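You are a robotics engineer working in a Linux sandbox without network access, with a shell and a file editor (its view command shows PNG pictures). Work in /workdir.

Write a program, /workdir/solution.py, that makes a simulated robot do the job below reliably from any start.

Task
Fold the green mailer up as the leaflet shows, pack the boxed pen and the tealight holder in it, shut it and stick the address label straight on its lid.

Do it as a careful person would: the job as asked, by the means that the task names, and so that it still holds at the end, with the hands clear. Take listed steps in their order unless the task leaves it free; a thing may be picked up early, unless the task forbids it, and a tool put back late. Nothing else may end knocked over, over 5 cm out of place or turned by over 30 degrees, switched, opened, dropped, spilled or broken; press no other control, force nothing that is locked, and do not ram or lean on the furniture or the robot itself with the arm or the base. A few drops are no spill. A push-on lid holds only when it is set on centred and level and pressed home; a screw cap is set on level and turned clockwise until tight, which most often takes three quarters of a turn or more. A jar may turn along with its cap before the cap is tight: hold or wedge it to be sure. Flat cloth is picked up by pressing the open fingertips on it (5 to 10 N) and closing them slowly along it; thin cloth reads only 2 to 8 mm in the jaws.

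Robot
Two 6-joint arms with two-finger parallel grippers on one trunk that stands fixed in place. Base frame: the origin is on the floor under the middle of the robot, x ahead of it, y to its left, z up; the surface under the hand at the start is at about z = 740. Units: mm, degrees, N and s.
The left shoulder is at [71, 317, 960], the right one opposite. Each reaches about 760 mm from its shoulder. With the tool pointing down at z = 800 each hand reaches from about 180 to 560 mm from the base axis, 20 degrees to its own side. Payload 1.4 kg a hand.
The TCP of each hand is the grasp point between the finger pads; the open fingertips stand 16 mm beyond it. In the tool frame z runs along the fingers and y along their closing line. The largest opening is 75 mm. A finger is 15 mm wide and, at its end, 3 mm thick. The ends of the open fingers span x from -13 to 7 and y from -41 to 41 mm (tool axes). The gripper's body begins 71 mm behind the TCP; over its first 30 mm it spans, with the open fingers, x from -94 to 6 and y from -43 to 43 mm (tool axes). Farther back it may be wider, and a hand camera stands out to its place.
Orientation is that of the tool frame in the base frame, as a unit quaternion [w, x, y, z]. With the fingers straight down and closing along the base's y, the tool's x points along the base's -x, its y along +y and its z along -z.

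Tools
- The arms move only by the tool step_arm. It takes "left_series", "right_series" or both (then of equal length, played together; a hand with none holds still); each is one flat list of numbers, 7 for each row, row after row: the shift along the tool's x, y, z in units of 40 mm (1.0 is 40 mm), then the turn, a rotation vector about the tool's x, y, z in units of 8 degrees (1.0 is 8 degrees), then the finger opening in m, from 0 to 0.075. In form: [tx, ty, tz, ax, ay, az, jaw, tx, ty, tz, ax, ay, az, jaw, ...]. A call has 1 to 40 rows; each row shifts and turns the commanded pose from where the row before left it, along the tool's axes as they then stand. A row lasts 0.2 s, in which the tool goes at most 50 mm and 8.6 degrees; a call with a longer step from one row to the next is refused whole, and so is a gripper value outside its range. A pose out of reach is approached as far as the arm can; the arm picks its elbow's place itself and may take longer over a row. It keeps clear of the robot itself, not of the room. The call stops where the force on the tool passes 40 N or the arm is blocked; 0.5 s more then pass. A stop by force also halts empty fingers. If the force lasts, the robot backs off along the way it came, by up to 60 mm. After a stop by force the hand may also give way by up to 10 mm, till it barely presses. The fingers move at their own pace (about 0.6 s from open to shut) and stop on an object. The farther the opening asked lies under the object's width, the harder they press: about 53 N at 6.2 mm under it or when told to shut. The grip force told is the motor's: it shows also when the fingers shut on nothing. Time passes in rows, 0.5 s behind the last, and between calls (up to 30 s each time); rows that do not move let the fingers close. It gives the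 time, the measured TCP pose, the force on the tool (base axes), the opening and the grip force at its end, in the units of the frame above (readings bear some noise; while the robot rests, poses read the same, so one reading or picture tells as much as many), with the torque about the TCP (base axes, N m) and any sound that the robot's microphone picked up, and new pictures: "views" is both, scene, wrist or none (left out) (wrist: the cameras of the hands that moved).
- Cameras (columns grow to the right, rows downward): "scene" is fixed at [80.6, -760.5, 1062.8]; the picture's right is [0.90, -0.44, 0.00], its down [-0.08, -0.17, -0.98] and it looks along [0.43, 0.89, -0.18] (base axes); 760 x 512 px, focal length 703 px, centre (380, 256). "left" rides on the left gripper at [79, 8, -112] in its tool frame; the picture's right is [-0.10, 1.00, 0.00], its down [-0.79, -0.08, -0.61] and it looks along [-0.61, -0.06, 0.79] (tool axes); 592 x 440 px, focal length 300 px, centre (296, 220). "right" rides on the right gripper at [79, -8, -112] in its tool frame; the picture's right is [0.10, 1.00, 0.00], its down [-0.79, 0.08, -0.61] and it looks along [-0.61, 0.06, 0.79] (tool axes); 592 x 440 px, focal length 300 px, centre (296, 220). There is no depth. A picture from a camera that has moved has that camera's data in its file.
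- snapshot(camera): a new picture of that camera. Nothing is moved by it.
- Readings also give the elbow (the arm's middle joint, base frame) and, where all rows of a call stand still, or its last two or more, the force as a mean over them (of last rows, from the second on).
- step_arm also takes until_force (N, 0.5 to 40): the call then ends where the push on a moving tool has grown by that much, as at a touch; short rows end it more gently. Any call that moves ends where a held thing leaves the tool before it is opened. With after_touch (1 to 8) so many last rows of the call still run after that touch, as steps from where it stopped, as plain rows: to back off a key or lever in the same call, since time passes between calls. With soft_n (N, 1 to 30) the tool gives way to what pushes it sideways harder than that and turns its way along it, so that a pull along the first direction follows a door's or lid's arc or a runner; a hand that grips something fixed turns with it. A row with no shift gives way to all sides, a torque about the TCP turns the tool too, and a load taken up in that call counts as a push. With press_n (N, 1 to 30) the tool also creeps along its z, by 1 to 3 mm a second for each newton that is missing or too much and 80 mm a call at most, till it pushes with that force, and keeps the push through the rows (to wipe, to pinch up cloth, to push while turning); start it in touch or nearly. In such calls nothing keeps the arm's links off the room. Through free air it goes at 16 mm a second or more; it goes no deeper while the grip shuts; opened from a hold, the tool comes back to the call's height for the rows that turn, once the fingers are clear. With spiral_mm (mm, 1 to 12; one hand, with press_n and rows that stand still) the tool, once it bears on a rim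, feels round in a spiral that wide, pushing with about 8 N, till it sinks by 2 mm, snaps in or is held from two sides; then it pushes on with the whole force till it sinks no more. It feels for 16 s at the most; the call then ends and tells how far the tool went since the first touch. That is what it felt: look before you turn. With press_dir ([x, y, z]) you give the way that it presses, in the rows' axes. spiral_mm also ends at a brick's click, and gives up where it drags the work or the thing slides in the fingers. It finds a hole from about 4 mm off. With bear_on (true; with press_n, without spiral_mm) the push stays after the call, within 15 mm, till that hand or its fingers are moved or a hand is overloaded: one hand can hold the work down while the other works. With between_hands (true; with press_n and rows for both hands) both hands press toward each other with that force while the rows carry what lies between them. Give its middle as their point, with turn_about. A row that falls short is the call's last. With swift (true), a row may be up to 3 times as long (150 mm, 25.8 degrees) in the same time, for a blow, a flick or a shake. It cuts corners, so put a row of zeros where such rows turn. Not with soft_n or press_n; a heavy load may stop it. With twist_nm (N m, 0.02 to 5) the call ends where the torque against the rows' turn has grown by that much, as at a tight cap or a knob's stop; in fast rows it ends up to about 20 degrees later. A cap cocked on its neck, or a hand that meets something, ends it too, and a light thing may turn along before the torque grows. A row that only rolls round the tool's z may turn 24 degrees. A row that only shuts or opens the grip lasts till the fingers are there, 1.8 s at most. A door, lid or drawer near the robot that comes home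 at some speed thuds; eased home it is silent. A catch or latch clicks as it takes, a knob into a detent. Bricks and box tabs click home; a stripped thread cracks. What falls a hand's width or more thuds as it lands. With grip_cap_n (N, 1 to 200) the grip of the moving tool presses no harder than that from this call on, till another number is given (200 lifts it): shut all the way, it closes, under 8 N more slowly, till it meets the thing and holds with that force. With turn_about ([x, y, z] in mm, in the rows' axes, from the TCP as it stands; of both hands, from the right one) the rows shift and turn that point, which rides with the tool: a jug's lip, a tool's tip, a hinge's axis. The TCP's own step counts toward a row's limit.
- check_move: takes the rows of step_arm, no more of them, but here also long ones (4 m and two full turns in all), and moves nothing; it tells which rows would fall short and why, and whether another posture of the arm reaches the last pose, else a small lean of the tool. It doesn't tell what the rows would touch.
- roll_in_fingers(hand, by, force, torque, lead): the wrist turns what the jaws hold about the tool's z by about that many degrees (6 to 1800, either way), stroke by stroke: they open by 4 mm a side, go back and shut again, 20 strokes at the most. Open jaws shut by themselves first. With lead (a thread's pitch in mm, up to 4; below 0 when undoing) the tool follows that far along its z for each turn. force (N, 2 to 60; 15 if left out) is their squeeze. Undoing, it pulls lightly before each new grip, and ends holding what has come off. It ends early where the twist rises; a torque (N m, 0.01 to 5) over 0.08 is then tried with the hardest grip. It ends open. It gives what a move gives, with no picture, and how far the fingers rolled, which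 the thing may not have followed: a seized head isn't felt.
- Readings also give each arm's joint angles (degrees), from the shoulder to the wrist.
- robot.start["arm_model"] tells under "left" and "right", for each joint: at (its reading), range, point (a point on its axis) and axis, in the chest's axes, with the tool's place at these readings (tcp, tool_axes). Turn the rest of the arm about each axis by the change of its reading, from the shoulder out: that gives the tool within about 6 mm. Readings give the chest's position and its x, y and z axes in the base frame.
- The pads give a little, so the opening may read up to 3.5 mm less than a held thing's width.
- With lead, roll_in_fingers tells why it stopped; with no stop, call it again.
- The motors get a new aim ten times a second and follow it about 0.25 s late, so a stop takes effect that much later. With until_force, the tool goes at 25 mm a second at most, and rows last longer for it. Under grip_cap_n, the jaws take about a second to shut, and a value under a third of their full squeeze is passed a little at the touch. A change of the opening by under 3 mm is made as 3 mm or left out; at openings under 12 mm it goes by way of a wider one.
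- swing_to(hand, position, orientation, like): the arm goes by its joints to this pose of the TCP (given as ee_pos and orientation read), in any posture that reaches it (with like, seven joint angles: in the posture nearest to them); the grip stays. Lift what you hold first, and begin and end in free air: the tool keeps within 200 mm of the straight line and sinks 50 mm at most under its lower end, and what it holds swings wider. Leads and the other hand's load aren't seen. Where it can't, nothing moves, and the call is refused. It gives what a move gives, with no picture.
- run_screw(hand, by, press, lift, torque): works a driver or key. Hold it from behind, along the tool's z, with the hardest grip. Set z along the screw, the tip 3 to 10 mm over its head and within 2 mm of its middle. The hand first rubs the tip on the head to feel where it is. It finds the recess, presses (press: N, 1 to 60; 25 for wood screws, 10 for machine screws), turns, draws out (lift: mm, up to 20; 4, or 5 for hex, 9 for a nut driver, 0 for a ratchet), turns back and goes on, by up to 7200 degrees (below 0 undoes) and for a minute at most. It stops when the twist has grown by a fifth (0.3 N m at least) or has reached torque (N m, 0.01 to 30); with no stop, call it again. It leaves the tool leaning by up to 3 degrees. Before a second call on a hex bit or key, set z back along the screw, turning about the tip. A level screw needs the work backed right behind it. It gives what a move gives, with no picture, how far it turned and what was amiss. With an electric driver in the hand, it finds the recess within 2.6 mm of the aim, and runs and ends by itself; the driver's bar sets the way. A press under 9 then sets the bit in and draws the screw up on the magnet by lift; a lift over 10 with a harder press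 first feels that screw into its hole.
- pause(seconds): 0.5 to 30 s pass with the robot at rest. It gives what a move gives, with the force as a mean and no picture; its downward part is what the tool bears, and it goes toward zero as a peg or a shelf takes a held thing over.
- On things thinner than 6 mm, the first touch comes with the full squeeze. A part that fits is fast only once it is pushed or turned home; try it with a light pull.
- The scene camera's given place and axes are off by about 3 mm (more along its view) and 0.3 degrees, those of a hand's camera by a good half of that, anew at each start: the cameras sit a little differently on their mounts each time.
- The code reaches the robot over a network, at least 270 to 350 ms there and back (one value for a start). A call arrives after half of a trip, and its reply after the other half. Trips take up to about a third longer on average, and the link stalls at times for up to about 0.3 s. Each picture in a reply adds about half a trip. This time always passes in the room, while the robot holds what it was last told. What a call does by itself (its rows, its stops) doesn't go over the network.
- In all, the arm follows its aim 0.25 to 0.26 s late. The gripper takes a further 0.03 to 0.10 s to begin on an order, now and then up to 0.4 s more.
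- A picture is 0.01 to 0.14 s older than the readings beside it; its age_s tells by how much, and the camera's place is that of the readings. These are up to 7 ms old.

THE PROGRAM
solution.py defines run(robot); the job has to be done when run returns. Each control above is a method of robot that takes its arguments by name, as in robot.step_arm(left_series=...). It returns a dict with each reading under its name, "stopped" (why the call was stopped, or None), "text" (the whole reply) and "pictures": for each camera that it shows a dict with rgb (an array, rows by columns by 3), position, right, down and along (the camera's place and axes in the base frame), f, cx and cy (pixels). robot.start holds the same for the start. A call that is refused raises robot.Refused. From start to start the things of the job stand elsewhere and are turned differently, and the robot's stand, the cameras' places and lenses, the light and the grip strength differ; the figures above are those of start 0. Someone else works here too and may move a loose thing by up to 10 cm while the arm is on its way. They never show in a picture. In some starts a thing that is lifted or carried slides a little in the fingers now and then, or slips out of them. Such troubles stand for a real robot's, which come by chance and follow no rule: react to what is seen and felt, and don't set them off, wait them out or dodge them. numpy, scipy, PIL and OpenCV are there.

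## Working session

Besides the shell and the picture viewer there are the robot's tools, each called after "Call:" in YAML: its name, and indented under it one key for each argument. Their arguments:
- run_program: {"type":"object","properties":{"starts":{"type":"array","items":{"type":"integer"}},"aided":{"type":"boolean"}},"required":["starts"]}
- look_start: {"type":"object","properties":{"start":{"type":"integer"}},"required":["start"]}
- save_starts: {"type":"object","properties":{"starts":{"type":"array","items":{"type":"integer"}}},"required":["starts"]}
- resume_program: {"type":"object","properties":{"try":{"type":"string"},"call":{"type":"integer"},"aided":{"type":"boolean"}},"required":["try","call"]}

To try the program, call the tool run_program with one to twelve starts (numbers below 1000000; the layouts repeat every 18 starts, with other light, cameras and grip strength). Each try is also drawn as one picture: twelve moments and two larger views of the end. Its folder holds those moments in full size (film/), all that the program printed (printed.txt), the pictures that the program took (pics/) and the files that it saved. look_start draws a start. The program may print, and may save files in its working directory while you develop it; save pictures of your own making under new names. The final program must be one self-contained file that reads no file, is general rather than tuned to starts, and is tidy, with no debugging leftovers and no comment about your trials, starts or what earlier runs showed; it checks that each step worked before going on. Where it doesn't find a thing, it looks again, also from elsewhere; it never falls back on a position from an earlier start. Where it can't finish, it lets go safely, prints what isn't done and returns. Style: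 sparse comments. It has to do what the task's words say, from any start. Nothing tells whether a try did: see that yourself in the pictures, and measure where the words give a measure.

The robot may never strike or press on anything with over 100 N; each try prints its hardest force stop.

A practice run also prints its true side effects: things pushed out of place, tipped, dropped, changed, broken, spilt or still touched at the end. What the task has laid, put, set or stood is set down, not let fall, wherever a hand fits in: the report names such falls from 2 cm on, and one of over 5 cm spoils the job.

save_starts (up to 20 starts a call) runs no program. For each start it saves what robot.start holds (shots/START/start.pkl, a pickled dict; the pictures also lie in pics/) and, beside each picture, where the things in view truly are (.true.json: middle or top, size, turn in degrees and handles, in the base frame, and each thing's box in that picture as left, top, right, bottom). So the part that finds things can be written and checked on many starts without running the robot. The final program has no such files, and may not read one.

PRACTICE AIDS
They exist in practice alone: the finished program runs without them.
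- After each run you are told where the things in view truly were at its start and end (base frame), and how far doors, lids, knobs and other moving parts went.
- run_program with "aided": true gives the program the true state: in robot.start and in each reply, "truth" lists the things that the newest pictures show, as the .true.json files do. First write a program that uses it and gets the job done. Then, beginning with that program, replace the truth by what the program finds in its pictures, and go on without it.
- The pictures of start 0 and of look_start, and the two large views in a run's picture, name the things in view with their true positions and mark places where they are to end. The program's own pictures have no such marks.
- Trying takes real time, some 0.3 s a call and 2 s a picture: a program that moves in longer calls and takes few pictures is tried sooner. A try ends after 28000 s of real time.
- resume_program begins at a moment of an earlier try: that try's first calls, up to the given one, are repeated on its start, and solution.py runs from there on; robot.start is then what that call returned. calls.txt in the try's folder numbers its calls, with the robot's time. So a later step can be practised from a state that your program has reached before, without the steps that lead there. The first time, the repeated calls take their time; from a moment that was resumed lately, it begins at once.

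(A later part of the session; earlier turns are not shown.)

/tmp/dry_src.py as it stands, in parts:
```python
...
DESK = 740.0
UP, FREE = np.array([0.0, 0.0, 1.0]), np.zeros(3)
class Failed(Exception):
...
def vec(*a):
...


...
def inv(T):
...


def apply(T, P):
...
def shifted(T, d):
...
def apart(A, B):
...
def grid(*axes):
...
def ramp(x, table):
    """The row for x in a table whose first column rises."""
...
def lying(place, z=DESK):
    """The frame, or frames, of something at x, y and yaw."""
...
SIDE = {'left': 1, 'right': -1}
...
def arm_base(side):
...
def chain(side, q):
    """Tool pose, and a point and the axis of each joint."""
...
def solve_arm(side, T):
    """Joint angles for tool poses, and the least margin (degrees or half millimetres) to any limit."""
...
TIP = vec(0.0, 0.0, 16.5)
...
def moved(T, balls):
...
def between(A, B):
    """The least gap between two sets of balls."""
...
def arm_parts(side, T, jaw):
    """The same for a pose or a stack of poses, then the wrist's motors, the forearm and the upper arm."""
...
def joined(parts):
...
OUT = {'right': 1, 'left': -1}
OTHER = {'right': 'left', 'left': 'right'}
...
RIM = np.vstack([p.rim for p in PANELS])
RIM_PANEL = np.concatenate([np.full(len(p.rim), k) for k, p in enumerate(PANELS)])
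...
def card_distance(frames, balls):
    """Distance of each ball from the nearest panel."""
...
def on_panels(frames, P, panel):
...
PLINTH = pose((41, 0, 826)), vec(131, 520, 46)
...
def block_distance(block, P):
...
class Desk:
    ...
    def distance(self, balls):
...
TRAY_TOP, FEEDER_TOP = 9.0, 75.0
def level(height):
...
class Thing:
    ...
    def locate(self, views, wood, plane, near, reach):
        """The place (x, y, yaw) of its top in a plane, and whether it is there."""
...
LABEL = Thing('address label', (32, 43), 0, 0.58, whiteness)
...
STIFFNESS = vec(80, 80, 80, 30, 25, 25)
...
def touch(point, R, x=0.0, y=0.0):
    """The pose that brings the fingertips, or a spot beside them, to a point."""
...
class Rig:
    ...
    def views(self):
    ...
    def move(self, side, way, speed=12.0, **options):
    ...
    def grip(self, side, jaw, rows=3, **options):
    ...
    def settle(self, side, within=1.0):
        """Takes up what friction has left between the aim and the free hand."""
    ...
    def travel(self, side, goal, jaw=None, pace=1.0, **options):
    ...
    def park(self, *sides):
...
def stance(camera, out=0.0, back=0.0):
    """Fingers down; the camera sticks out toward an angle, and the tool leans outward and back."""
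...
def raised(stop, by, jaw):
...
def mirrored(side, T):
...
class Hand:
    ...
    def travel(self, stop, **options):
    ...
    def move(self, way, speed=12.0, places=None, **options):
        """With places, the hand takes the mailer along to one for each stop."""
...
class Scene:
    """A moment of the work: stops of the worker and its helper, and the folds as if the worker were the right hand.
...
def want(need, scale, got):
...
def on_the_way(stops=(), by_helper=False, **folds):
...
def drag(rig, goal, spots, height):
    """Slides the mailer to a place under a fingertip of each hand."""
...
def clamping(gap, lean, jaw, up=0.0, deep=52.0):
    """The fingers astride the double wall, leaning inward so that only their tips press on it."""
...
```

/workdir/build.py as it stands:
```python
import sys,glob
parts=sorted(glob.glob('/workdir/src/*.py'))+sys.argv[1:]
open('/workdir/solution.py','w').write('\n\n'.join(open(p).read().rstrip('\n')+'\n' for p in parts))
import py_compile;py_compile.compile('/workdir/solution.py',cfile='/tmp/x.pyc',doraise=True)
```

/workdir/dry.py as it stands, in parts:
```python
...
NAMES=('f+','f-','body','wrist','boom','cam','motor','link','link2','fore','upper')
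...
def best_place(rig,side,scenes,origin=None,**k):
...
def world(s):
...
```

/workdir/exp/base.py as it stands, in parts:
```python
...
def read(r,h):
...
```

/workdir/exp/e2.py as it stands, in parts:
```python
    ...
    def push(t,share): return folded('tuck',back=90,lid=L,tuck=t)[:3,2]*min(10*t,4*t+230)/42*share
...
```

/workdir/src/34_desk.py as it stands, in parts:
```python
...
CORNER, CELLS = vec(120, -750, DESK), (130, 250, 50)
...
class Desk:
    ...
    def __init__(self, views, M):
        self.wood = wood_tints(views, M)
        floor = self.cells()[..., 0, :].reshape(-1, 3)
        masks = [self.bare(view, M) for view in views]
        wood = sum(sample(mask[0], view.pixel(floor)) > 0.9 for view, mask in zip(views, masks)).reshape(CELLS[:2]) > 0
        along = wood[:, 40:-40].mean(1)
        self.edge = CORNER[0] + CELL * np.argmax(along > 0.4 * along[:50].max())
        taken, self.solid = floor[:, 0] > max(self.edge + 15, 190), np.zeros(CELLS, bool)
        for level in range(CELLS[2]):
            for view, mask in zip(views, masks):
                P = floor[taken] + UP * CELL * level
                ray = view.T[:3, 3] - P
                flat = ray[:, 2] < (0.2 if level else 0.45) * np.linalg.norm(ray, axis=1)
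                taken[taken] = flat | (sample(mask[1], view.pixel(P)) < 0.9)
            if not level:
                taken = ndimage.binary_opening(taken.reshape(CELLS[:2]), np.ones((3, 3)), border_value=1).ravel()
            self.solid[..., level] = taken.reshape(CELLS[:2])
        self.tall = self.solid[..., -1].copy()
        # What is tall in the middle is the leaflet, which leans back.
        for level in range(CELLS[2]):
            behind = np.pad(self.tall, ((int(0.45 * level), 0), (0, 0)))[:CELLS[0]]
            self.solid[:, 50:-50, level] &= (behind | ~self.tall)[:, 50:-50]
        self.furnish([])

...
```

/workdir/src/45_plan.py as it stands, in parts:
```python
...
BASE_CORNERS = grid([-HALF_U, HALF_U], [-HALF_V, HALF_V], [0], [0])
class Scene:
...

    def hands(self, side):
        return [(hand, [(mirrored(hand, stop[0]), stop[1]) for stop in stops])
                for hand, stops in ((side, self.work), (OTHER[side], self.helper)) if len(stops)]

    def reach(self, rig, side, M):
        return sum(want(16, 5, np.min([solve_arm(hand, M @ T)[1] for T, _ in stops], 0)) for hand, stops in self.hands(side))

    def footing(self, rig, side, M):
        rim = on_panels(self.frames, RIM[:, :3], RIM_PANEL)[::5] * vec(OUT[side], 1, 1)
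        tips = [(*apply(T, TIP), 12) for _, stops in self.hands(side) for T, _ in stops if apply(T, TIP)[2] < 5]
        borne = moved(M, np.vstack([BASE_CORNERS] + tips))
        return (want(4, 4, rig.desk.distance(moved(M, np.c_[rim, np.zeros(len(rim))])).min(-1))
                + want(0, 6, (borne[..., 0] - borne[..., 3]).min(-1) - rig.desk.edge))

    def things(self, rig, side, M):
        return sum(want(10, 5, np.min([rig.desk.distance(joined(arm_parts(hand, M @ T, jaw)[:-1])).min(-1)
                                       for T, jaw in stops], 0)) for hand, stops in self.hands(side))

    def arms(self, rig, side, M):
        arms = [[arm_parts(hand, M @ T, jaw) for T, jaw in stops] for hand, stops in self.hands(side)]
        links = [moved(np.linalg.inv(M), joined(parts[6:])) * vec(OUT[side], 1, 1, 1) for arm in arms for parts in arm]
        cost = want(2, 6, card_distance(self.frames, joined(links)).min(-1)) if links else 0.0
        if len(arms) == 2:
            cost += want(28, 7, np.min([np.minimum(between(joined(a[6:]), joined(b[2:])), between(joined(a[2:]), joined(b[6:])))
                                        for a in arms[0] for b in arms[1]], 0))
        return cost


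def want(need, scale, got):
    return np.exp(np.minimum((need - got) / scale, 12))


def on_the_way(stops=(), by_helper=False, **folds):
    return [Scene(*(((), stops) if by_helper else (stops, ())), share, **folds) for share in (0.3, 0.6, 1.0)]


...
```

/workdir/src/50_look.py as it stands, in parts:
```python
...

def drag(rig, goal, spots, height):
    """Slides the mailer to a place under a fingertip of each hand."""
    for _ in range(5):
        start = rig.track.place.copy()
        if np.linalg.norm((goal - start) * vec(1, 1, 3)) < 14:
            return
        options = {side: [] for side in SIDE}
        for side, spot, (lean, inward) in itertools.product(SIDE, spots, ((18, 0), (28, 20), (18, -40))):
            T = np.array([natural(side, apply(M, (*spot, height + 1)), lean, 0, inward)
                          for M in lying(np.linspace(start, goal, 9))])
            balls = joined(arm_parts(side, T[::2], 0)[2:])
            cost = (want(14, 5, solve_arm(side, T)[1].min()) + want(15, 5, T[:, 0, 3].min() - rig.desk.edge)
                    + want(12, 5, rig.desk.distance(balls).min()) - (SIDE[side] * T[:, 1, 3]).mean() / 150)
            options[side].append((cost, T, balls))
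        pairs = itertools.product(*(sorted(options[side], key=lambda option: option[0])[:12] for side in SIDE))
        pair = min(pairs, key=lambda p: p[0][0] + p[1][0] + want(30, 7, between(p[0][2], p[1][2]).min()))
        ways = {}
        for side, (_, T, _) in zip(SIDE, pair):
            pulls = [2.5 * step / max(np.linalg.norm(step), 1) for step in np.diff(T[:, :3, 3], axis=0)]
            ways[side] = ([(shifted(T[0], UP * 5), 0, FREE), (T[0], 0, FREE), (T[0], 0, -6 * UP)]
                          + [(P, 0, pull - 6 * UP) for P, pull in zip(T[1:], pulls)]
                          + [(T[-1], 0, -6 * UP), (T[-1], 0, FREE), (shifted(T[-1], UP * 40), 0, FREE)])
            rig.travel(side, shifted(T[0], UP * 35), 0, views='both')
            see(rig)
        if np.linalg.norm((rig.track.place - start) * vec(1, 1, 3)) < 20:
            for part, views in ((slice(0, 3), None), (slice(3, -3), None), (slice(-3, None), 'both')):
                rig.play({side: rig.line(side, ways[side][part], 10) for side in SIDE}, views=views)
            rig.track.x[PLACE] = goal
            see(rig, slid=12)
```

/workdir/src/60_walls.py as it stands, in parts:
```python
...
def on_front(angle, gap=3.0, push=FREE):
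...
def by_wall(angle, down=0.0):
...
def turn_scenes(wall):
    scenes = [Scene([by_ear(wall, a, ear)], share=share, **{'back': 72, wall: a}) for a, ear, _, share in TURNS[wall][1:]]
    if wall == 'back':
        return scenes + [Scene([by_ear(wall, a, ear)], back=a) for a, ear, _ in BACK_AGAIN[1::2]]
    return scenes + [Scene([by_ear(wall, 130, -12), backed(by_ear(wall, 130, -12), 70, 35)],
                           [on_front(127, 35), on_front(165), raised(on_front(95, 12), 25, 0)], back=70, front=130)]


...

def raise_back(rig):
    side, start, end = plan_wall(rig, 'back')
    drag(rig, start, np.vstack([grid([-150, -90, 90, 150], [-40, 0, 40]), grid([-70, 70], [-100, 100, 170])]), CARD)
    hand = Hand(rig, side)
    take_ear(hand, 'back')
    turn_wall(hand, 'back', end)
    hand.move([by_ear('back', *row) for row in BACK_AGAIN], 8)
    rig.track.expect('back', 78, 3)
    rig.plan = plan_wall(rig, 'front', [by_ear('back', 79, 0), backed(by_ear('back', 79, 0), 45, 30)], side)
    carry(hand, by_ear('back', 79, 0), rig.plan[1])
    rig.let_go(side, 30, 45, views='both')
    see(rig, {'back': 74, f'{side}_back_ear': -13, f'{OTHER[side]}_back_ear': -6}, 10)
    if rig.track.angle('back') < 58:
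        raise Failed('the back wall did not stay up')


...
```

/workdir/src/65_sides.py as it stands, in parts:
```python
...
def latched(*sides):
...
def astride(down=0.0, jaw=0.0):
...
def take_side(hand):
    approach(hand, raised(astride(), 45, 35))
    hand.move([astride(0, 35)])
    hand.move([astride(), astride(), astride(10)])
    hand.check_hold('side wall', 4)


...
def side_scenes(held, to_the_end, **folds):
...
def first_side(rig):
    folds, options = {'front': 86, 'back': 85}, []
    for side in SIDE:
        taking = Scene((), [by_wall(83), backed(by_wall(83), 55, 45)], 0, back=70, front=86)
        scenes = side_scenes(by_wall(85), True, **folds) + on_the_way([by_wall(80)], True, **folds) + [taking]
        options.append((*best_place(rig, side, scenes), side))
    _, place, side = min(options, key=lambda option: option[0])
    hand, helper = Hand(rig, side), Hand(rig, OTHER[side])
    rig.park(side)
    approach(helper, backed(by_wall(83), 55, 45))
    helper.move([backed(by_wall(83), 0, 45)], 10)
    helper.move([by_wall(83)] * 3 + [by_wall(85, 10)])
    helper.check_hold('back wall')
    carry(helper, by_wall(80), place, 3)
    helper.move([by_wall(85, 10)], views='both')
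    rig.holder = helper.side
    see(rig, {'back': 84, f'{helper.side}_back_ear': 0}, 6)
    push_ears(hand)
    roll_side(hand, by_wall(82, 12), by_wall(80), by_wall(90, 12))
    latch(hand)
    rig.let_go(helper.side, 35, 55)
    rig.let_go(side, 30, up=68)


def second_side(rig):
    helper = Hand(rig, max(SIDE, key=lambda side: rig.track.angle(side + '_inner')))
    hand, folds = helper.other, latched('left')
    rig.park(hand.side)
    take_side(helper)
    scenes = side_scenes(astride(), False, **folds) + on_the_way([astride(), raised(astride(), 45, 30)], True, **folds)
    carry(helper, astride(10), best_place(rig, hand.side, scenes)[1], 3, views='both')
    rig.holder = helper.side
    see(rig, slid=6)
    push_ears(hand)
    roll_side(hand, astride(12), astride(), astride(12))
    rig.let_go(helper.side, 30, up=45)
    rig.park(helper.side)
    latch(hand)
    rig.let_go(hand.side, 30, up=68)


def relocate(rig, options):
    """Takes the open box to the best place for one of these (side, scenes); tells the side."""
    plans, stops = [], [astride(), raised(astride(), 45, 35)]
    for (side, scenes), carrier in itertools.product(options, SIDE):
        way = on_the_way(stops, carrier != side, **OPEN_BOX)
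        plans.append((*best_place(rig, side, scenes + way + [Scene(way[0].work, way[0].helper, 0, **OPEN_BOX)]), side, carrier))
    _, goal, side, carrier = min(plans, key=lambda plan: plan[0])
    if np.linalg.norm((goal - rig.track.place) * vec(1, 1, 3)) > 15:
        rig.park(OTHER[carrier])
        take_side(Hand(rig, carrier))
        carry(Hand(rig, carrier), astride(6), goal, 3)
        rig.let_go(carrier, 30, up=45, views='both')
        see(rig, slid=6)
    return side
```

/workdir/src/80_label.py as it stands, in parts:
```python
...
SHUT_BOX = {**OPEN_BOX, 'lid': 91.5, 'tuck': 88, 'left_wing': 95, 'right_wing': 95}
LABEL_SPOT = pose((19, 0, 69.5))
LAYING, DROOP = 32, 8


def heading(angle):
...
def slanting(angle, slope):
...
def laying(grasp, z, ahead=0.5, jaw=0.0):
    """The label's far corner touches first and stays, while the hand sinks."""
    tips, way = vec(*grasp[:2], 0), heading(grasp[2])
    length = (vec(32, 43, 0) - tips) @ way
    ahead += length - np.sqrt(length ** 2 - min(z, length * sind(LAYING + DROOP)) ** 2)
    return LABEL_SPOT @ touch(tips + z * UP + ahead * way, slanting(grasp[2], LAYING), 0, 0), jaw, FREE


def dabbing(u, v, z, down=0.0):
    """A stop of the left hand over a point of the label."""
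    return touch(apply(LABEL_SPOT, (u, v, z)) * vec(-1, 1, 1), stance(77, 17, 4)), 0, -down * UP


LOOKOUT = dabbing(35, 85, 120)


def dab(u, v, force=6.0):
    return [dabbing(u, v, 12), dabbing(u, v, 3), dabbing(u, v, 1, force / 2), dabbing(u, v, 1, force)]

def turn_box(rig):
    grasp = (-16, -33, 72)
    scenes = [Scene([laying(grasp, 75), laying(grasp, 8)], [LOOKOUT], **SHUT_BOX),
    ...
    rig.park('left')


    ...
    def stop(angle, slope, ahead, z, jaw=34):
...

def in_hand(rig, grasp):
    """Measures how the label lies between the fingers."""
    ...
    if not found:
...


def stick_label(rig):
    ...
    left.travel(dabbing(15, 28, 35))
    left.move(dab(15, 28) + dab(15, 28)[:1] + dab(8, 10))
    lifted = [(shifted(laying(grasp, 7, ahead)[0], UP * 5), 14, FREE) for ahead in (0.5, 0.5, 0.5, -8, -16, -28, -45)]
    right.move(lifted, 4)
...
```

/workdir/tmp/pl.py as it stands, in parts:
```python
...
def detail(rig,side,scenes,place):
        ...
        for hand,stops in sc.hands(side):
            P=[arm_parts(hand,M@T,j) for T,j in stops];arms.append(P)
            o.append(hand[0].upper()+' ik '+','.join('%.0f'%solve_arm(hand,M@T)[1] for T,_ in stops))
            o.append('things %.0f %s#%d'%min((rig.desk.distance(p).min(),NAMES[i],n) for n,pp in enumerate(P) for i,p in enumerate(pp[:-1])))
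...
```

View /tmp/m.png

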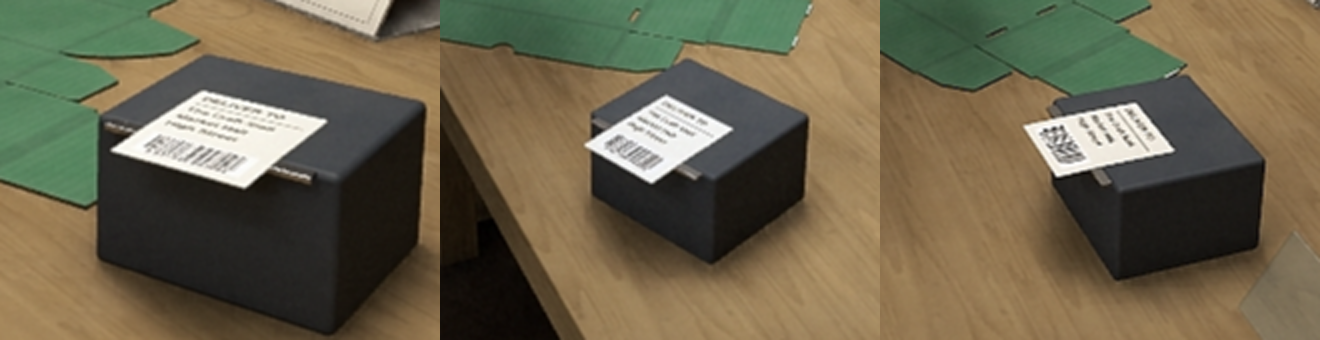

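```bash
cd /workdir && python3 - <<'E'
def sub(f,a,b,n=1):
    s=open(f).read();assert s.count(a)>=1,(f,a);open(f,'w').write(s.replace(a,b) if n==0 else s.replace(a,b,n))
f='src/80_label.py'
sub(f,"stance(77, 17, 4)","stance(45, 10, 10)")
sub(f,"    length = (vec(32, 43, 0) - tips) @ way\n","    length = vec(32, 43, 0) @ np.abs(way) - tips @ way\n")
s=open(f).read();i=s.index('def turn_box');j=s.index('def in_hand')
s=s[:i]+'''def at_feeder(rig, slant, ahead, z, jaw=34):
    """The fingers round the label's free corner; the lower one keeps off the feeder."""
    point = vec(-13, *ramp(slant[0], [(60, -30), (75, -34), (90, -43), (105, -50)]), 2) + ahead * heading(slant[0]) + z * UP
    return lying(rig.places[LABEL], DESK + FEEDER_TOP) @ touch(point, slanting(*slant)), jaw, FREE


def plan_label(rig):
    """The heading and slope at which the right hand best takes the label, and the grasp that should come of it."""
    def merit(slant):
        T = np.array([at_feeder(rig, slant, *at)[0] for at in ((-30, 35), (-27, 0), (0, 0), (10, 90))])
        room = rig.desk.distance(joined(arm_parts('right', T, 34)[2:-1])).min()
        return -want(12, 5, solve_arm('right', T)[1].min()) - want(12, 5, room) - np.abs(slant - (75, 45)) @ (1 / 30, 1 / 10)

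    slant = max(grid(np.arange(60, 106, 7.5), [40, 45, 50]), key=merit)
    tips = apply(inv(lying(rig.places[LABEL])) @ at_feeder(rig, slant, -5, 0)[0], TIP)
    return slant, vec(*tips[:2], slant[0] - 6)


def turn_box(rig):
    grasp = plan_label(rig)[1]
    scenes = [Scene([laying(grasp, 75), laying(grasp, 8)], [LOOKOUT], **SHUT_BOX),
              Scene([laying(grasp, 8), laying(grasp, 7, -40)], [dabbing(15, 28, 1), dabbing(12, 8, 1)], **SHUT_BOX),
              Scene((), [dabbing(-24, -35, 1), dabbing(24, -35, 1)], **SHUT_BOX)]
    goal = best_place(rig, 'right', scenes + on_the_way(**SHUT_BOX))[1]
    drag(rig, goal, grid([-75, -40, 0, 40, 75], [-40, 0, 40]), 69.5)
    rig.park('left')


def take_label(rig):
    """Pinches the label's free corner and peels it off the feeder; gives the grasp."""
    for _ in range(4):
        before, (slant, grasp) = rig.places[LABEL], plan_label(rig)
        rig.travel('right', at_feeder(rig, slant, -30, 35)[0], 34, views='both')
        place, found = LABEL.locate(rig.views(), rig.desk.wood, level(FEEDER_TOP), before, 130)
        if not found:
            raise Failed('the label was not found on its feeder')
        place[2] = before[2] + (place[2] - before[2] + 90) % 180 - 90
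        rig.places[LABEL] = place
        if np.linalg.norm(place - before) < 12:
            break
    rig.move('right', [at_feeder(rig, slant, -27, 0)])
    rig.settle('right')
    rig.move('right', [at_feeder(rig, slant, 0, 0)], 5)
    rig.grip('right', 0)
    rig.move('right', [at_feeder(rig, slant, *at, 0) for at in ((2, 12), (8, 35), (10, 90))], 5)
    return grasp


'''+s[j:];s=s.replace("dab(8, 10)","dab(12, 8)").replace("-28, -45)","-28, -40)");open(f,'w').write(s)
sub('src/60_walls.py',"[on_front(127, 35), on_front(165), raised","[on_front(127, 35), on_front(176, 0), raised")
E
python3 dry.py 0 1 2 5 > /tmp/a.txt & python3 dry.py 8 11 13 15 17 > /tmp/b.txt; wait; cat /tmp/a.txt /tmp/b.txt | grep -v calls
```

```text
start 0 [387. 110. -75.] edge 276.0
   first side wall [373. 160. -75.] thing 3 rbody roll_side:1504 
   box [427. 120.   2.] arms 16 body-body drag:1233 
start 1 [298. -50. -93.] edge 156.0
   second side wall [407.  80. -80.] ik 2 rapproach:1204 
   box [406. 107.   2.] arms 16 body-body drag:1233 
   label [406. 107.   2.] ik 2 rstick_label:1906 
start 2 [482. 130. -61.] edge 324.0
   first side wall [420.  60. -80.] thing 6 rlink2 roll_side:1511 
   second side wall [413. 153. -80.] ik 8 rpush_ears:1493 thing 0 rbody roll_side:1504 
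   box [407.  47. -88.] ik 0 rdrag:1237 arms -9 body-body drag:1237 FAILED the right arm does not reach there turn_box:1865 drag:1237 line:945
start 5 [396.  44. -21.] edge 186.0
   second side wall [446.  14. -90.] thing -15 rcam carry:1373 
   box [413. 113.   2.] arms 16 body-body drag:1233 
start 8 [339.   6. -57.] edge 156.0
   front wall [346.   7. -80.] thing -3 lcam raise_front:1402 
   box [413. 113.  -2.] arms 16 body-body drag:1233 
start 11 [ 396. -167.  -57.] edge 186.0
   back wall [440. -60. -62.] thing 3 rcam drag:1237 
   front wall [333. -27. -85.] thing -9 lcam raise_front:1402 
   second side wall [400. -20. -88.] ik 4 rpark:1026 
   pen [373.  73. -85.] ik 2 lpack:1677 
   box [407.  40.  -5.] arms 16 body-body drag:1233 
start 13 [ 318. -145.  -64.] edge 180.0
   front wall [327. -87. -85.] thing -15 lcam raise_front:1403 
   second side wall [400. -54. -92.] ik 4 rpark:1026 
   label [380.  47. -15.] thing -17 rcam take_label:1885 arms 13 boom-body stick_label:1919 
start 15 [ 403.   55. -123.] edge 180.0
   front wall [327.  47. -90.] thing -9 rcam raise_front:1403 
   second side wall [427. -13. -95.] thing -3 rcam carry:1373 
   box [407. 113.  -2.] arms 16 body-body drag:1233 
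start 17 [ 444.   53. -103.] edge 324.0
   back wall [ 460.   33. -125.] thing 5 rlink2 take_ear:1349 
   box [407.  47. -88.] ik 3 rdrag:1237 arms -6 body-body drag:1237 FAILED the right arm does not reach there turn_box:1865 drag:1237 line:945
```

```bash
cd /workdir && cat > tmp/lb3.py <<'E'
import sys;sys.argv=sys.argv[:1]
exec(open('/workdir/dry.py').read().split("if __name__")[0])
exec(open('/workdir/tmp/pl.py').read().split("NAMES=")[1].join(["NAMES=",""]))
for s,ps in ((0,[(420,67,-38),(427,120,2)]),(2,[(473,126,-18)]),(13,[(380,47,-15)])):
    f,rig=world(s);slant,grasp=plan_label(rig);print(s,slant,grasp)
    scenes = [Scene([laying(grasp, 75), laying(grasp, 8)], [LOOKOUT], **SHUT_BOX),
              Scene([laying(grasp, 8), laying(grasp, 7, -40)], [dabbing(15, 28, 1), dabbing(12, 8, 1)], **SHUT_BOX),
              Scene((), [dabbing(-24, -35, 1), dabbing(24, -35, 1)], **SHUT_BOX)]
    for p in ps: print(p);detail(rig,'right',scenes,p)
for az in (90,97.5,105):
  for el in (40,45,50):
    T = np.array([at_feeder(rig, (az,el), *at)[0] for at in ((-30, 35), (-27, 0), (0, 0), (10, 90))]);P=arm_parts('right', T, 34)
    print(az,el,solve_arm('right', T)[1],min((rig.desk.distance(p).min(),NAMES[i+2]) for i,p in enumerate(P[2:-1])))
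E
python3 tmp/lb3.py
```

```text
0 [75. 45.] [-18. -35.  69.]
(420, 67, -38)
0 R ik 32,31 things 63 link2#1 card 13 body#1 L ik -7 things 290 fore#0 card 175 upper#0 arms -3 motor#0-upper
1 R ik 31,30 things 32 link2#1 card 13 body#0 L ik 34,37 things 205 f-#1 card 82 body#0 arms 40 body#0-body
2 L ik 45,33 things 171 f+#1 card 82 body#0
(427, 120, 2)
0 R ik 49,50 things 67 link2#1 card 13 body#1 L ik 23 things 219 f+#0 card 197 upper#0 arms 87 body#0-body
1 R ik 50,52 things 37 link2#1 card 13 body#0 L ik 48,48 things 195 cam#0 card 82 body#0 arms 40 body#0-body
2 L ik 50,39 things 160 cam#0 card 82 body#0
2 [60. 45.] [-17. -32.  54.]
(473, 126, -18)
0 R ik 51,52 things 93 link2#1 card 13 body#1 L ik -5 things 235 f+#0 card 169 upper#0 arms 42 motor#0-upper
1 R ik 52,52 things 63 link2#1 card 13 body#0 L ik 28,30 things 179 cam#0 card 82 body#0 arms 42 f-#0-f-
2 L ik 44,22 things 209 body#1 card 82 body#0
13 [105.  40.] [-18. -49.  99.]
(380, 47, -15)
0 R ik 30,30 things 47 link2#1 card 13 body#1 L ik 21 things 159 f+#0 card 187 upper#0 arms 57 body#0-body
1 R ik 30,30 things 18 cam#1 card 13 body#0 L ik 48,47 things 88 f+#0 card 82 body#0 arms 21 body#0-body
2 L ik 50,40 things 136 f+#1 card 82 body#0
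90 40 [ 6.  2.  5. 18.] (np.float64(-23.0), 'cam')
90 45 [10.  6.  9. 23.] (np.float64(-23.0), 'cam')
90 50 [14. 10. 13. 27.] (np.float64(-23.0), 'cam')
97.5 40 [11.  8. 10. 22.] (np.float64(-23.0), 'cam')
97.5 45 [15. 11. 13. 26.] (np.float64(-23.0), 'cam')
97.5 50 [18. 14. 17. 30.] (np.float64(-23.0), 'cam')
105 40 [17. 14. 15. 26.] (np.float64(-17.0), 'cam')
105 45 [20. 17. 18. 30.] (np.float64(-23.0), 'cam')
105 50 [23. 19. 21. 34.] (np.float64(-23.0), 'cam')
```

```bash
cd /workdir && rm -f /tmp/m.png && python3 mont.py /tmp/m.png 2 0.9 shots/13/pics/000_scene.png $(ls runs/074_start13/pics/*right.png | tail -3)
```

```text
(no output)
```

View /tmp/m.png

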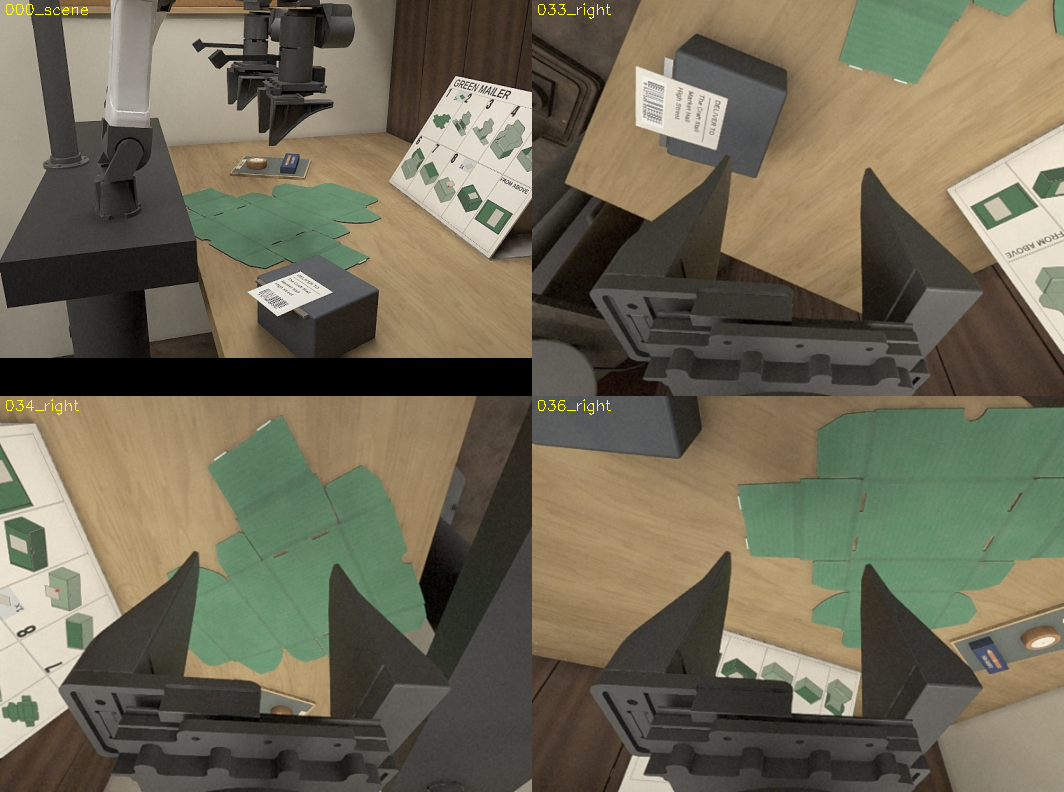

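```bash
cd /workdir && python3 - <<'E'
def sub(f,a,b,n=1):
    s=open(f).read();assert s.count(a)>=1,(f,a);open(f,'w').write(s.replace(a,b) if n==0 else s.replace(a,b,n))
sub('src/34_desk.py',"taken = ndimage.binary_opening(taken.reshape(CELLS[:2]), np.ones((3, 3)), border_value=1).ravel()","taken = ndimage.binary_opening(taken.reshape(CELLS[:2]), np.ones((3, 3))).ravel()")
f='src/80_label.py'
sub(f,"LOOKOUT = dabbing(35, 85, 120)\n\n\n","")
sub(f,"LAYING, DROOP = 32, 8\n","LOOKOUT = touch((-45, 80, 185), stance(77, 17, 4)), 0, FREE\nLAYING, DROOP = 32, 8\n")
sub(f,"    drag(rig, goal, grid([-75","    rig.park(*SIDE)\n    drag(rig, goal, grid([-75")
sub('src/45_plan.py',"""        return [(hand, [(mirrored(hand, stop[0]), stop[1]) for stop in stops])
""","""        \"\"\"Each hand's poses as they are commanded: a push lies beyond the touch.\"\"\"
        return [(hand, [(mirrored(hand, shifted(T, 1.2 * vec(*push))), jaw) for T, jaw, push in stops])
""")
sub('src/60_walls.py',"on_front(176, 0), raised","on_front(176, 3, -25 * UP), raised")
sub('src/65_sides.py',"side_scenes(astride(), False","side_scenes(astride(12), False")
sub('src/65_sides.py',"side_scenes(by_wall(85), True","side_scenes(by_wall(85, 10), True")
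sub('src/65_sides.py',"plans, stops = [], [astride(),","plans, stops = [], [astride(8),")
sub('src/65_sides.py',"on_the_way([astride(), raised","on_the_way([astride(10), raised")
f='src/50_look.py'
sub(f,"def drag(rig, goal, spots, height):","def drag(rig, place, spots, height):")
sub(f,"""    for _ in range(5):
        start = rig.track.place.copy()
        if np.linalg.norm((goal - start) * vec(1, 1, 3)) < 14:
            return
""","""    for _ in range(6):
        start = rig.track.place.copy()
        if np.linalg.norm((place - start) * vec(1, 1, 3)) < 14:
            return
        goal = start + (place - start) / (1 + abs(place[2] - start[2]) // 50)
""")
E
cat tmp/map.py | head -30; python3 build.py && python3 tmp/map.py 0 1 2 5 8 11 13 15 17 >/dev/null; python3 dry.py 0 1 2 5 > /tmp/a.txt & python3 dry.py 8 11 13 15 17 > /tmp/b.txt; wait; cat /tmp/a.txt /tmp/b.txt | grep -v calls
```

```text
exec(open('/workdir/tmp/sv.py').read())
import time
tiles=[]
for s in STARTS:
    rig,views,th=load(s);t=time.time();D=Desk(views,rig.track.M);pl=stock(views,D)
    o=[]
    for k,v in pl.items():
        q=th[k.name.replace('tray','order board')];e=v-vec(*q['centre'][:2],q['yaw'])-rig.gauge;e[2]=wrap(e[2]) if k is LABEL else (e[2]+90)%180-90;o.append('%s %s'%(k.name[:4],e.round()))
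    print(s,'%.1fs'%(time.time()-t),D.edge,*o)
    H=(D.field<=1)[:,:,:].sum(-1)*6.
    im=cv2.applyColorMap(np.uint8(np.sqrt(H/300)*255),cv2.COLORMAP_JET);im[H==0]=230;im=np.ascontiguousarray(cv2.resize(im[::-1,::-1],None,fx=2,fy=2,interpolation=cv2.INTER_NEAREST))
    px=lambda p:(int((747-p[1])/3),int((897-p[0])/3))
    for p in PANELS: cv2.polylines(im,[np.int32([px(c) for c in apply(rig.track.M,p.corners)])],True,(0,120,0),1)
    cv2.line(im,px((D.edge,700)),px((D.edge,-700)),(255,0,255),1);cv2.putText(im,str(s),(5,20),0,.7,(255,255,255),2);tiles.append(im)
    pickle.dump((D.__dict__,rig.track.__dict__,th,{k.name:v for k,v in pl.items()}),open('/workdir/tmp/desk%d.pkl'%s,'wb'))
cv2.imwrite('/tmp/m.png',np.vstack([np.hstack(tiles[i:i+3]) for i in range(0,9,3)]))
start 0 [387. 110. -75.] edge 276.0
   second side wall [393. 160. -78.] ik 4 rpark:1026 thing -9 lcam push_ears:1495 
start 1 [298. -50. -93.] edge 156.0
   second side wall [407.  80. -80.] ik 2 rapproach:1205 
start 2 [482. 130. -61.] edge 324.0
   second side wall [413. 153. -80.] ik 8 rpush_ears:1495 thing 0 rbody roll_side:1506 
   box [467. 134. -32.] ik 9 rdrag:1239 
start 5 [396.  44. -21.] edge 186.0
   first side wall [300. 114. -65.] thing 5 rbody roll_side:1506 
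   second side wall [440.  27. -90.] ik 4 lpark:1026 thing -9 rcam carry:1375 
start 8 [339.   6. -57.] edge 156.0
   front wall [346.   7. -80.] thing -3 lcam raise_front:1404 
start 11 [ 396. -167.  -57.] edge 186.0
   front wall [333. -27. -85.] thing -9 lcam raise_front:1404 
   second side wall [400. -27. -88.] ik 4 rpark:1026 
   pen [373.  73. -85.] ik 2 lpack:1679 
start 13 [ 318. -145.  -64.] edge 180.0
   front wall [327. -87. -85.] thing -15 lcam raise_front:1405 
   second side wall [413. -60. -92.] ik 4 rpark:1026 thing 3 lcam carry:1375 
   label [393.  13. -22.] ik 5 rpark:1026 arms 11 boom-body stick_label:1920 
start 15 [ 403.   55. -123.] edge 180.0
   front wall [327.  47. -90.] thing -9 rcam raise_front:1405 
   second side wall [426.  -7. -95.] thing -3 rcam carry:1375 
start 17 [ 444.   53. -103.] edge 324.0
   back wall [ 460.   33. -125.] thing 5 rlink2 take_ear:1351 
```

```bash
cd /workdir && python3 dry.py -v 13 0 | cut -c1-330; sed -n '1404,1405p;1375p;1495p' /tmp/dry_src.py
```

```text
start 13 [ 318. -145.  -64.] edge 180.0
   back wall [434. -94. -50.]  
         L0[ 306. -173.  -62.] L1[ 360. -187.  -70.] R2[ 293.  -93. -112.] R6[ 486. -107. -135.]f1=3 L10[ 446. -167.  -92.]r0=3 t3=3 L14[ 340. -106. -110.]r4=3 r5=3 r6=3 R3[434. -94. -50.] R5[327. -87. -85.]
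   front wall [327. -87. -85.] thing -15 lcam raise_front:1405  
        
   first side wall [ 333. -120. -108.]  
         L5[ 333. -120. -108.] R319[353. 187. -72.]r0=4 f0=3 r1=5 f1=3 f2=3 f3=3 f4=3 r5=14 f5=3 t5=16 f6=3 f7=3 r8=251
   second side wall [413. -60. -92.] ik 4 rpark:1026 thing 3 lcam carry:1375  
         R2[413. -60. -92.]
   pen [374.   7. -95.]  
         L4[374.   7. -95.] L5[387.  -6. -95.]
   tealight holder [374.   7. -95.]  
        
   lid [380. -73. -95.]  
         L3[374.   7. -95.] L6[400.  -6. -95.] R2[380. -73. -95.] R4[393. -54. -92.]
   box [393.  13. -22.]  
         R2[393.  13. -22.]
   label [393.  13. -22.] ik 5 rpark:1026 arms 11 boom-body stick_label:1920  
        
   hands [393.  13. -22.]  
        
   calls 201 t 573 cpu 33
start 0 [387. 110. -75.] edge 276.0
   back wall [534. -13. -78.]  
         L3[380.  46. -68.] L1[474.  40. -50.] R5[ 360.  106. -102.] R1[ 494.  107. -140.] L3[534. -13. -78.] L2[380. 140. -75.] R2[427. 127. -68.] R22[373. 120. -72.]r4=3 r5=7 r6=7
   front wall [380. 140. -75.]  
        
   first side wall [413.  67. -80.]  
         L10[413.  67. -80.] R10[374. 153. -75.]r0=3 r1=3 t2=3
   second side wall [393. 160. -78.] ik 4 rpark:1026 thing -9 lcam push_ears:1495  
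         R15[393. 160. -78.]r0=4 r1=5
   pen [380.  86. -82.]  
         L4[400.  66. -85.] L3[380.  86. -82.]
   tealight holder [380.  86. -82.]  
        
   lid [380.  86. -82.]  
         L4[393.  73. -85.] L2[380.  86. -82.] R13[360. -74. -98.]t2=3 R9[367.  87. -75.]r0=3
   box [420.  80. -38.]  
         R1[420.  80. -38.]
   label [420.  80. -38.]  
        
   hands [420.  80. -38.]  
        
   calls 191 t 546 cpu 34
    hand.move(way + [stop], 10, [places[0], *places, goal, goal], **options)
    helper.move([on_front(a, 3, (0, v, z)) for a, v, z in ((145, 3, -16), (160, 2, -19), (170, 1, -22), (176, 0, -25))], 6)
    helper.move([on_front(160, 3, (0, 1, -12)), on_front(140, 3, (0, 2, -8)), on_front(120, 3, (0, 2, -3)), on_front(104),
            hand.move(stroke)
```

```bash
cd /workdir && cat > tmp/ff.py <<'E'
import sys;sys.argv=sys.argv[:1]
exec(open('/workdir/dry.py').read().split("if __name__")[0])
for side,place,stop in (('left',(327,-87,-85),on_front(176,3,-25*UP)),('right',(327,47,-90),on_front(145,3,-16*UP)),('right',(440,27,-90),astride(10)),('left',(393,160,-78),astride(12)),('left',(400,0,-90),clamping(12,7,12,-29))):
    M=lying(vec(*place));T=M@mirrored(side,stop[0]);q=solve_arm(side,T)[0];_,pts,ax=chain(side,q)
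    G=chain(side,q+np.degrees(np.cross(ax,apply(T,TIP)-pts)@vec(*stop[2])/1000/STIFFNESS))[0];c=(85,8*SIDE[side],-120)
    print(side,apply(T,TIP),apply(G,TIP)-apply(T,TIP),'cam',apply(T,c),apply(G,c)-apply(T,c),apart(T,G)[1])
E
python3 tmp/ff.py; grep -rh "robot's body\|robot itself\|would meet" runs/*/printed.txt | sort | uniq -c | sort -rn | head -8 | cut -c1-400
```

```text
left [322. -57. 748.] [-53.  71. -72.] cam [202. -18. 848.] [-35.  45. -47.] 16.475739375725905
right [313.  17. 776.] [-31. -38. -43.] cam [197. -33. 876.] [-20. -23. -26.] 9.904411838080833
right [414. -68. 785.] [-25. -17. -30.] cam [270. -76. 856.] [-18. -13. -17.] 6.396631822808738
left [348. 248. 785.] [-32.   7. -22.] cam [205. 225. 856.] [-24.   6.  -7.] 6.530019671864635
left [390. 100. 758.] [-62.  37. -58.] cam [260.  94. 852.] [-39.  25. -34.] 13.63768587050842
      1    ! 33  right hand out of reach, approached as far as the arm can: row 1 (row 1: the arm would meet the other arm; short by 4.0 mm and 1.0 degrees)
      1    ! 237 right hand out of reach, approached as far as the arm can: row 1 (row 1: the arm would meet the other arm; short by 32.0 mm and 0.0 degrees)
      1    ! 203 left hand out of reach, approached as far as the arm can: row 1 (row 1: the arm would meet the other arm; short by 10.0 mm and 2.0 degrees)
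      1    ! 202 right hand out of reach, approached as far as the arm can: row 2 (row 2: the arm would meet the robot's body; short by 11.0 mm and 2.0 degrees) stops so far: 1, the hardest at 40 N
      1    ! 202 left hand out of reach, approached as far as the arm can: row 1 (row 1: the arm would meet the other arm; short by 17.0 mm and 2.0 degrees) right hand out of reach, approached as far as the arm can: row 1 (row 1: the arm would meet the other arm; short by 11.0 mm and 2.0 degrees)
      1    ! 201 left hand out of reach, approached as far as the arm can: row 1 (row 1: the arm would meet the other arm; short by 17.0 mm and 2.0 degrees) right hand out of reach, approached as far as the arm can: row 1 (row 1: the arm would meet the other arm; short by 11.0 mm and 2.0 degrees)
      1    ! 200 left hand out of reach, approached as far as the arm can: row 3 (row 3: the arm would meet the other arm; short by 3.0 mm and 0.0 degrees)
      1    ! 199 right hand out of reach, approached as far as the arm can: row 1 (row 1: the arm would meet the robot's body; short by 8.0 mm and 0.0 degrees)
```

```bash
cd /workdir && python3 - <<'E'
f='src/45_plan.py';s=open(f).read()
i=s.index('    def hands(self');j=s.index('def want(')
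s=s[:i]+'''    def hands(self, side):
        return [(hand, [(mirrored(hand, T), jaw, push) for T, jaw, push in stops])
                for hand, stops in ((side, self.work), (OTHER[side], self.helper)) if len(stops)]

    def reach(self, rig, side, M):
        return sum(want(16, 5, np.min([solve_arm(hand, M @ T)[1] for T, _, _ in stops], 0)) for hand, stops in self.hands(side))

    def footing(self, rig, side, M):
        rim = on_panels(self.frames, RIM[:, :3], RIM_PANEL)[::5] * vec(OUT[side], 1, 1)
        tips = [(*apply(T, TIP), 12) for _, stops in self.hands(side) for T, _, _ in stops if apply(T, TIP)[2] < 5]
        borne = moved(M, np.vstack([BASE_CORNERS] + tips))
        return (want(4, 4, rig.desk.distance(moved(M, np.c_[rim, np.zeros(len(rim))])).min(-1))
                + want(0, 6, (borne[..., 0] - borne[..., 3]).min(-1) - rig.desk.edge))

    def things(self, rig, side, M):
        def room(hand, T, jaw, push):
            # The command for a push downward lies lower and nearer to the robot, and has to keep off its plinth too.
            balls, toward = joined(arm_parts(hand, T, jaw)[:-1]), (arm_base(hand) - T[:, None, :3, 3]) * vec(1, 1, 0)
            beyond = push[2] * (1.8 * UP - 2.2 * toward / np.linalg.norm(toward, axis=-1, keepdims=True))
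            return np.minimum(rig.desk.distance(balls), block_distance(PLINTH, balls[..., :3] + beyond) - balls[..., 3]).min(-1)

        return sum(want(10, 5, np.min([room(hand, M @ T, jaw, push) for T, jaw, push in stops], 0))
                   for hand, stops in self.hands(side))

    def arms(self, rig, side, M):
        arms = [[arm_parts(hand, M @ T, jaw) for T, jaw, _ in stops] for hand, stops in self.hands(side)]
        links = [moved(np.linalg.inv(M), joined(parts[6:])) * vec(OUT[side], 1, 1, 1) for arm in arms for parts in arm]
        cost = want(2, 6, card_distance(self.frames, joined(links)).min(-1)) if links else 0.0
        if len(arms) == 2:
            cost += want(28, 7, np.min([np.minimum(between(joined(a[6:]), joined(b[2:])), between(joined(a[2:]), joined(b[6:])))
                                        for a in arms[0] for b in arms[1]], 0))
        return cost


'''+s[j:];open(f,'w').write(s)
s=open('src/60_walls.py').read().replace("on_front(176, 3, -25 * UP), raised","on_front(176, 3, -25 * UP), on_front(145, 3, -16 * UP), raised");open('src/60_walls.py','w').write(s)
s=open('tmp/pl.py').read().replace("for T,j in stops","for T,j,_ in stops").replace("for T,_ in stops","for T,_,_ in stops");open('tmp/pl.py','w').write(s)
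E
python3 dry.py 0 1 2 5 > /tmp/a.txt & python3 dry.py 8 11 13 15 17 > /tmp/b.txt; wait; cat /tmp/a.txt /tmp/b.txt | grep -v calls; python3 build.py exp/dev.py
```

```text
start 0 [387. 110. -75.] edge 276.0
   first side wall [373. 160. -75.] thing 3 rbody roll_side:1511 
start 1 [298. -50. -93.] edge 156.0
   second side wall [427.  86. -82.] ik 1 rapproach:1210 
start 2 [482. 130. -61.] edge 324.0
   first side wall [420.  60. -80.] thing 6 rlink2 roll_side:1518 
   second side wall [413. 153. -80.] ik 8 rpush_ears:1500 thing 0 rbody roll_side:1511 
   box [467. 134. -32.] ik 9 rdrag:1244 
start 5 [396.  44. -21.] edge 186.0
   first side wall [300. 120. -68.] thing 6 lbody carry:1380 
   second side wall [474.  20. -88.] thing -15 rcam carry:1380 
start 8 [339.   6. -57.] edge 156.0
start 11 [ 396. -167.  -57.] edge 186.0
   second side wall [426. -27. -88.] ik 4 rpark:1026 
   pen [380.  87. -82.] ik 2 lpack:1684 
start 13 [ 318. -145.  -64.] edge 180.0
   second side wall [446. -80. -95.] ik 4 rpark:1026 
   label [393.  33. -20.] ik 5 rpark:1026 arms 11 boom-body stick_label:1925 
start 15 [ 403.   55. -123.] edge 180.0
   second side wall [454.   7. -90.] thing -3 rcam carry:1380 
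start 17 [ 444.   53. -103.] edge 324.0
   back wall [ 460.   33. -125.] thing 5 rlink2 take_ear:1356 
```

```bash
cd /workdir && python3 - <<'E'
def sub(f,a,b,n=1):
    s=open(f).read();assert s.count(a)>=1,(f,a);open(f,'w').write(s.replace(a,b) if n==0 else s.replace(a,b,n))
sub('src/65_sides.py',"hand.move([astride(), astride(), astride(10)])","hand.move([astride()] * 3)")
sub('src/65_sides.py',"True, **folds) + [taking]","True, **folds)\n        scenes += [taking, Scene([astride(), raised(astride(), 45, 35)], **latched('right'))]")
sub('src/60_walls.py',"def raise_back(rig):","def raise_back(rig):")
E
python3 build.py exp/dev.py; mkdir -p tmp/state tmp/desks; rm -f tmp/state/*
```

```text
(no output)
```

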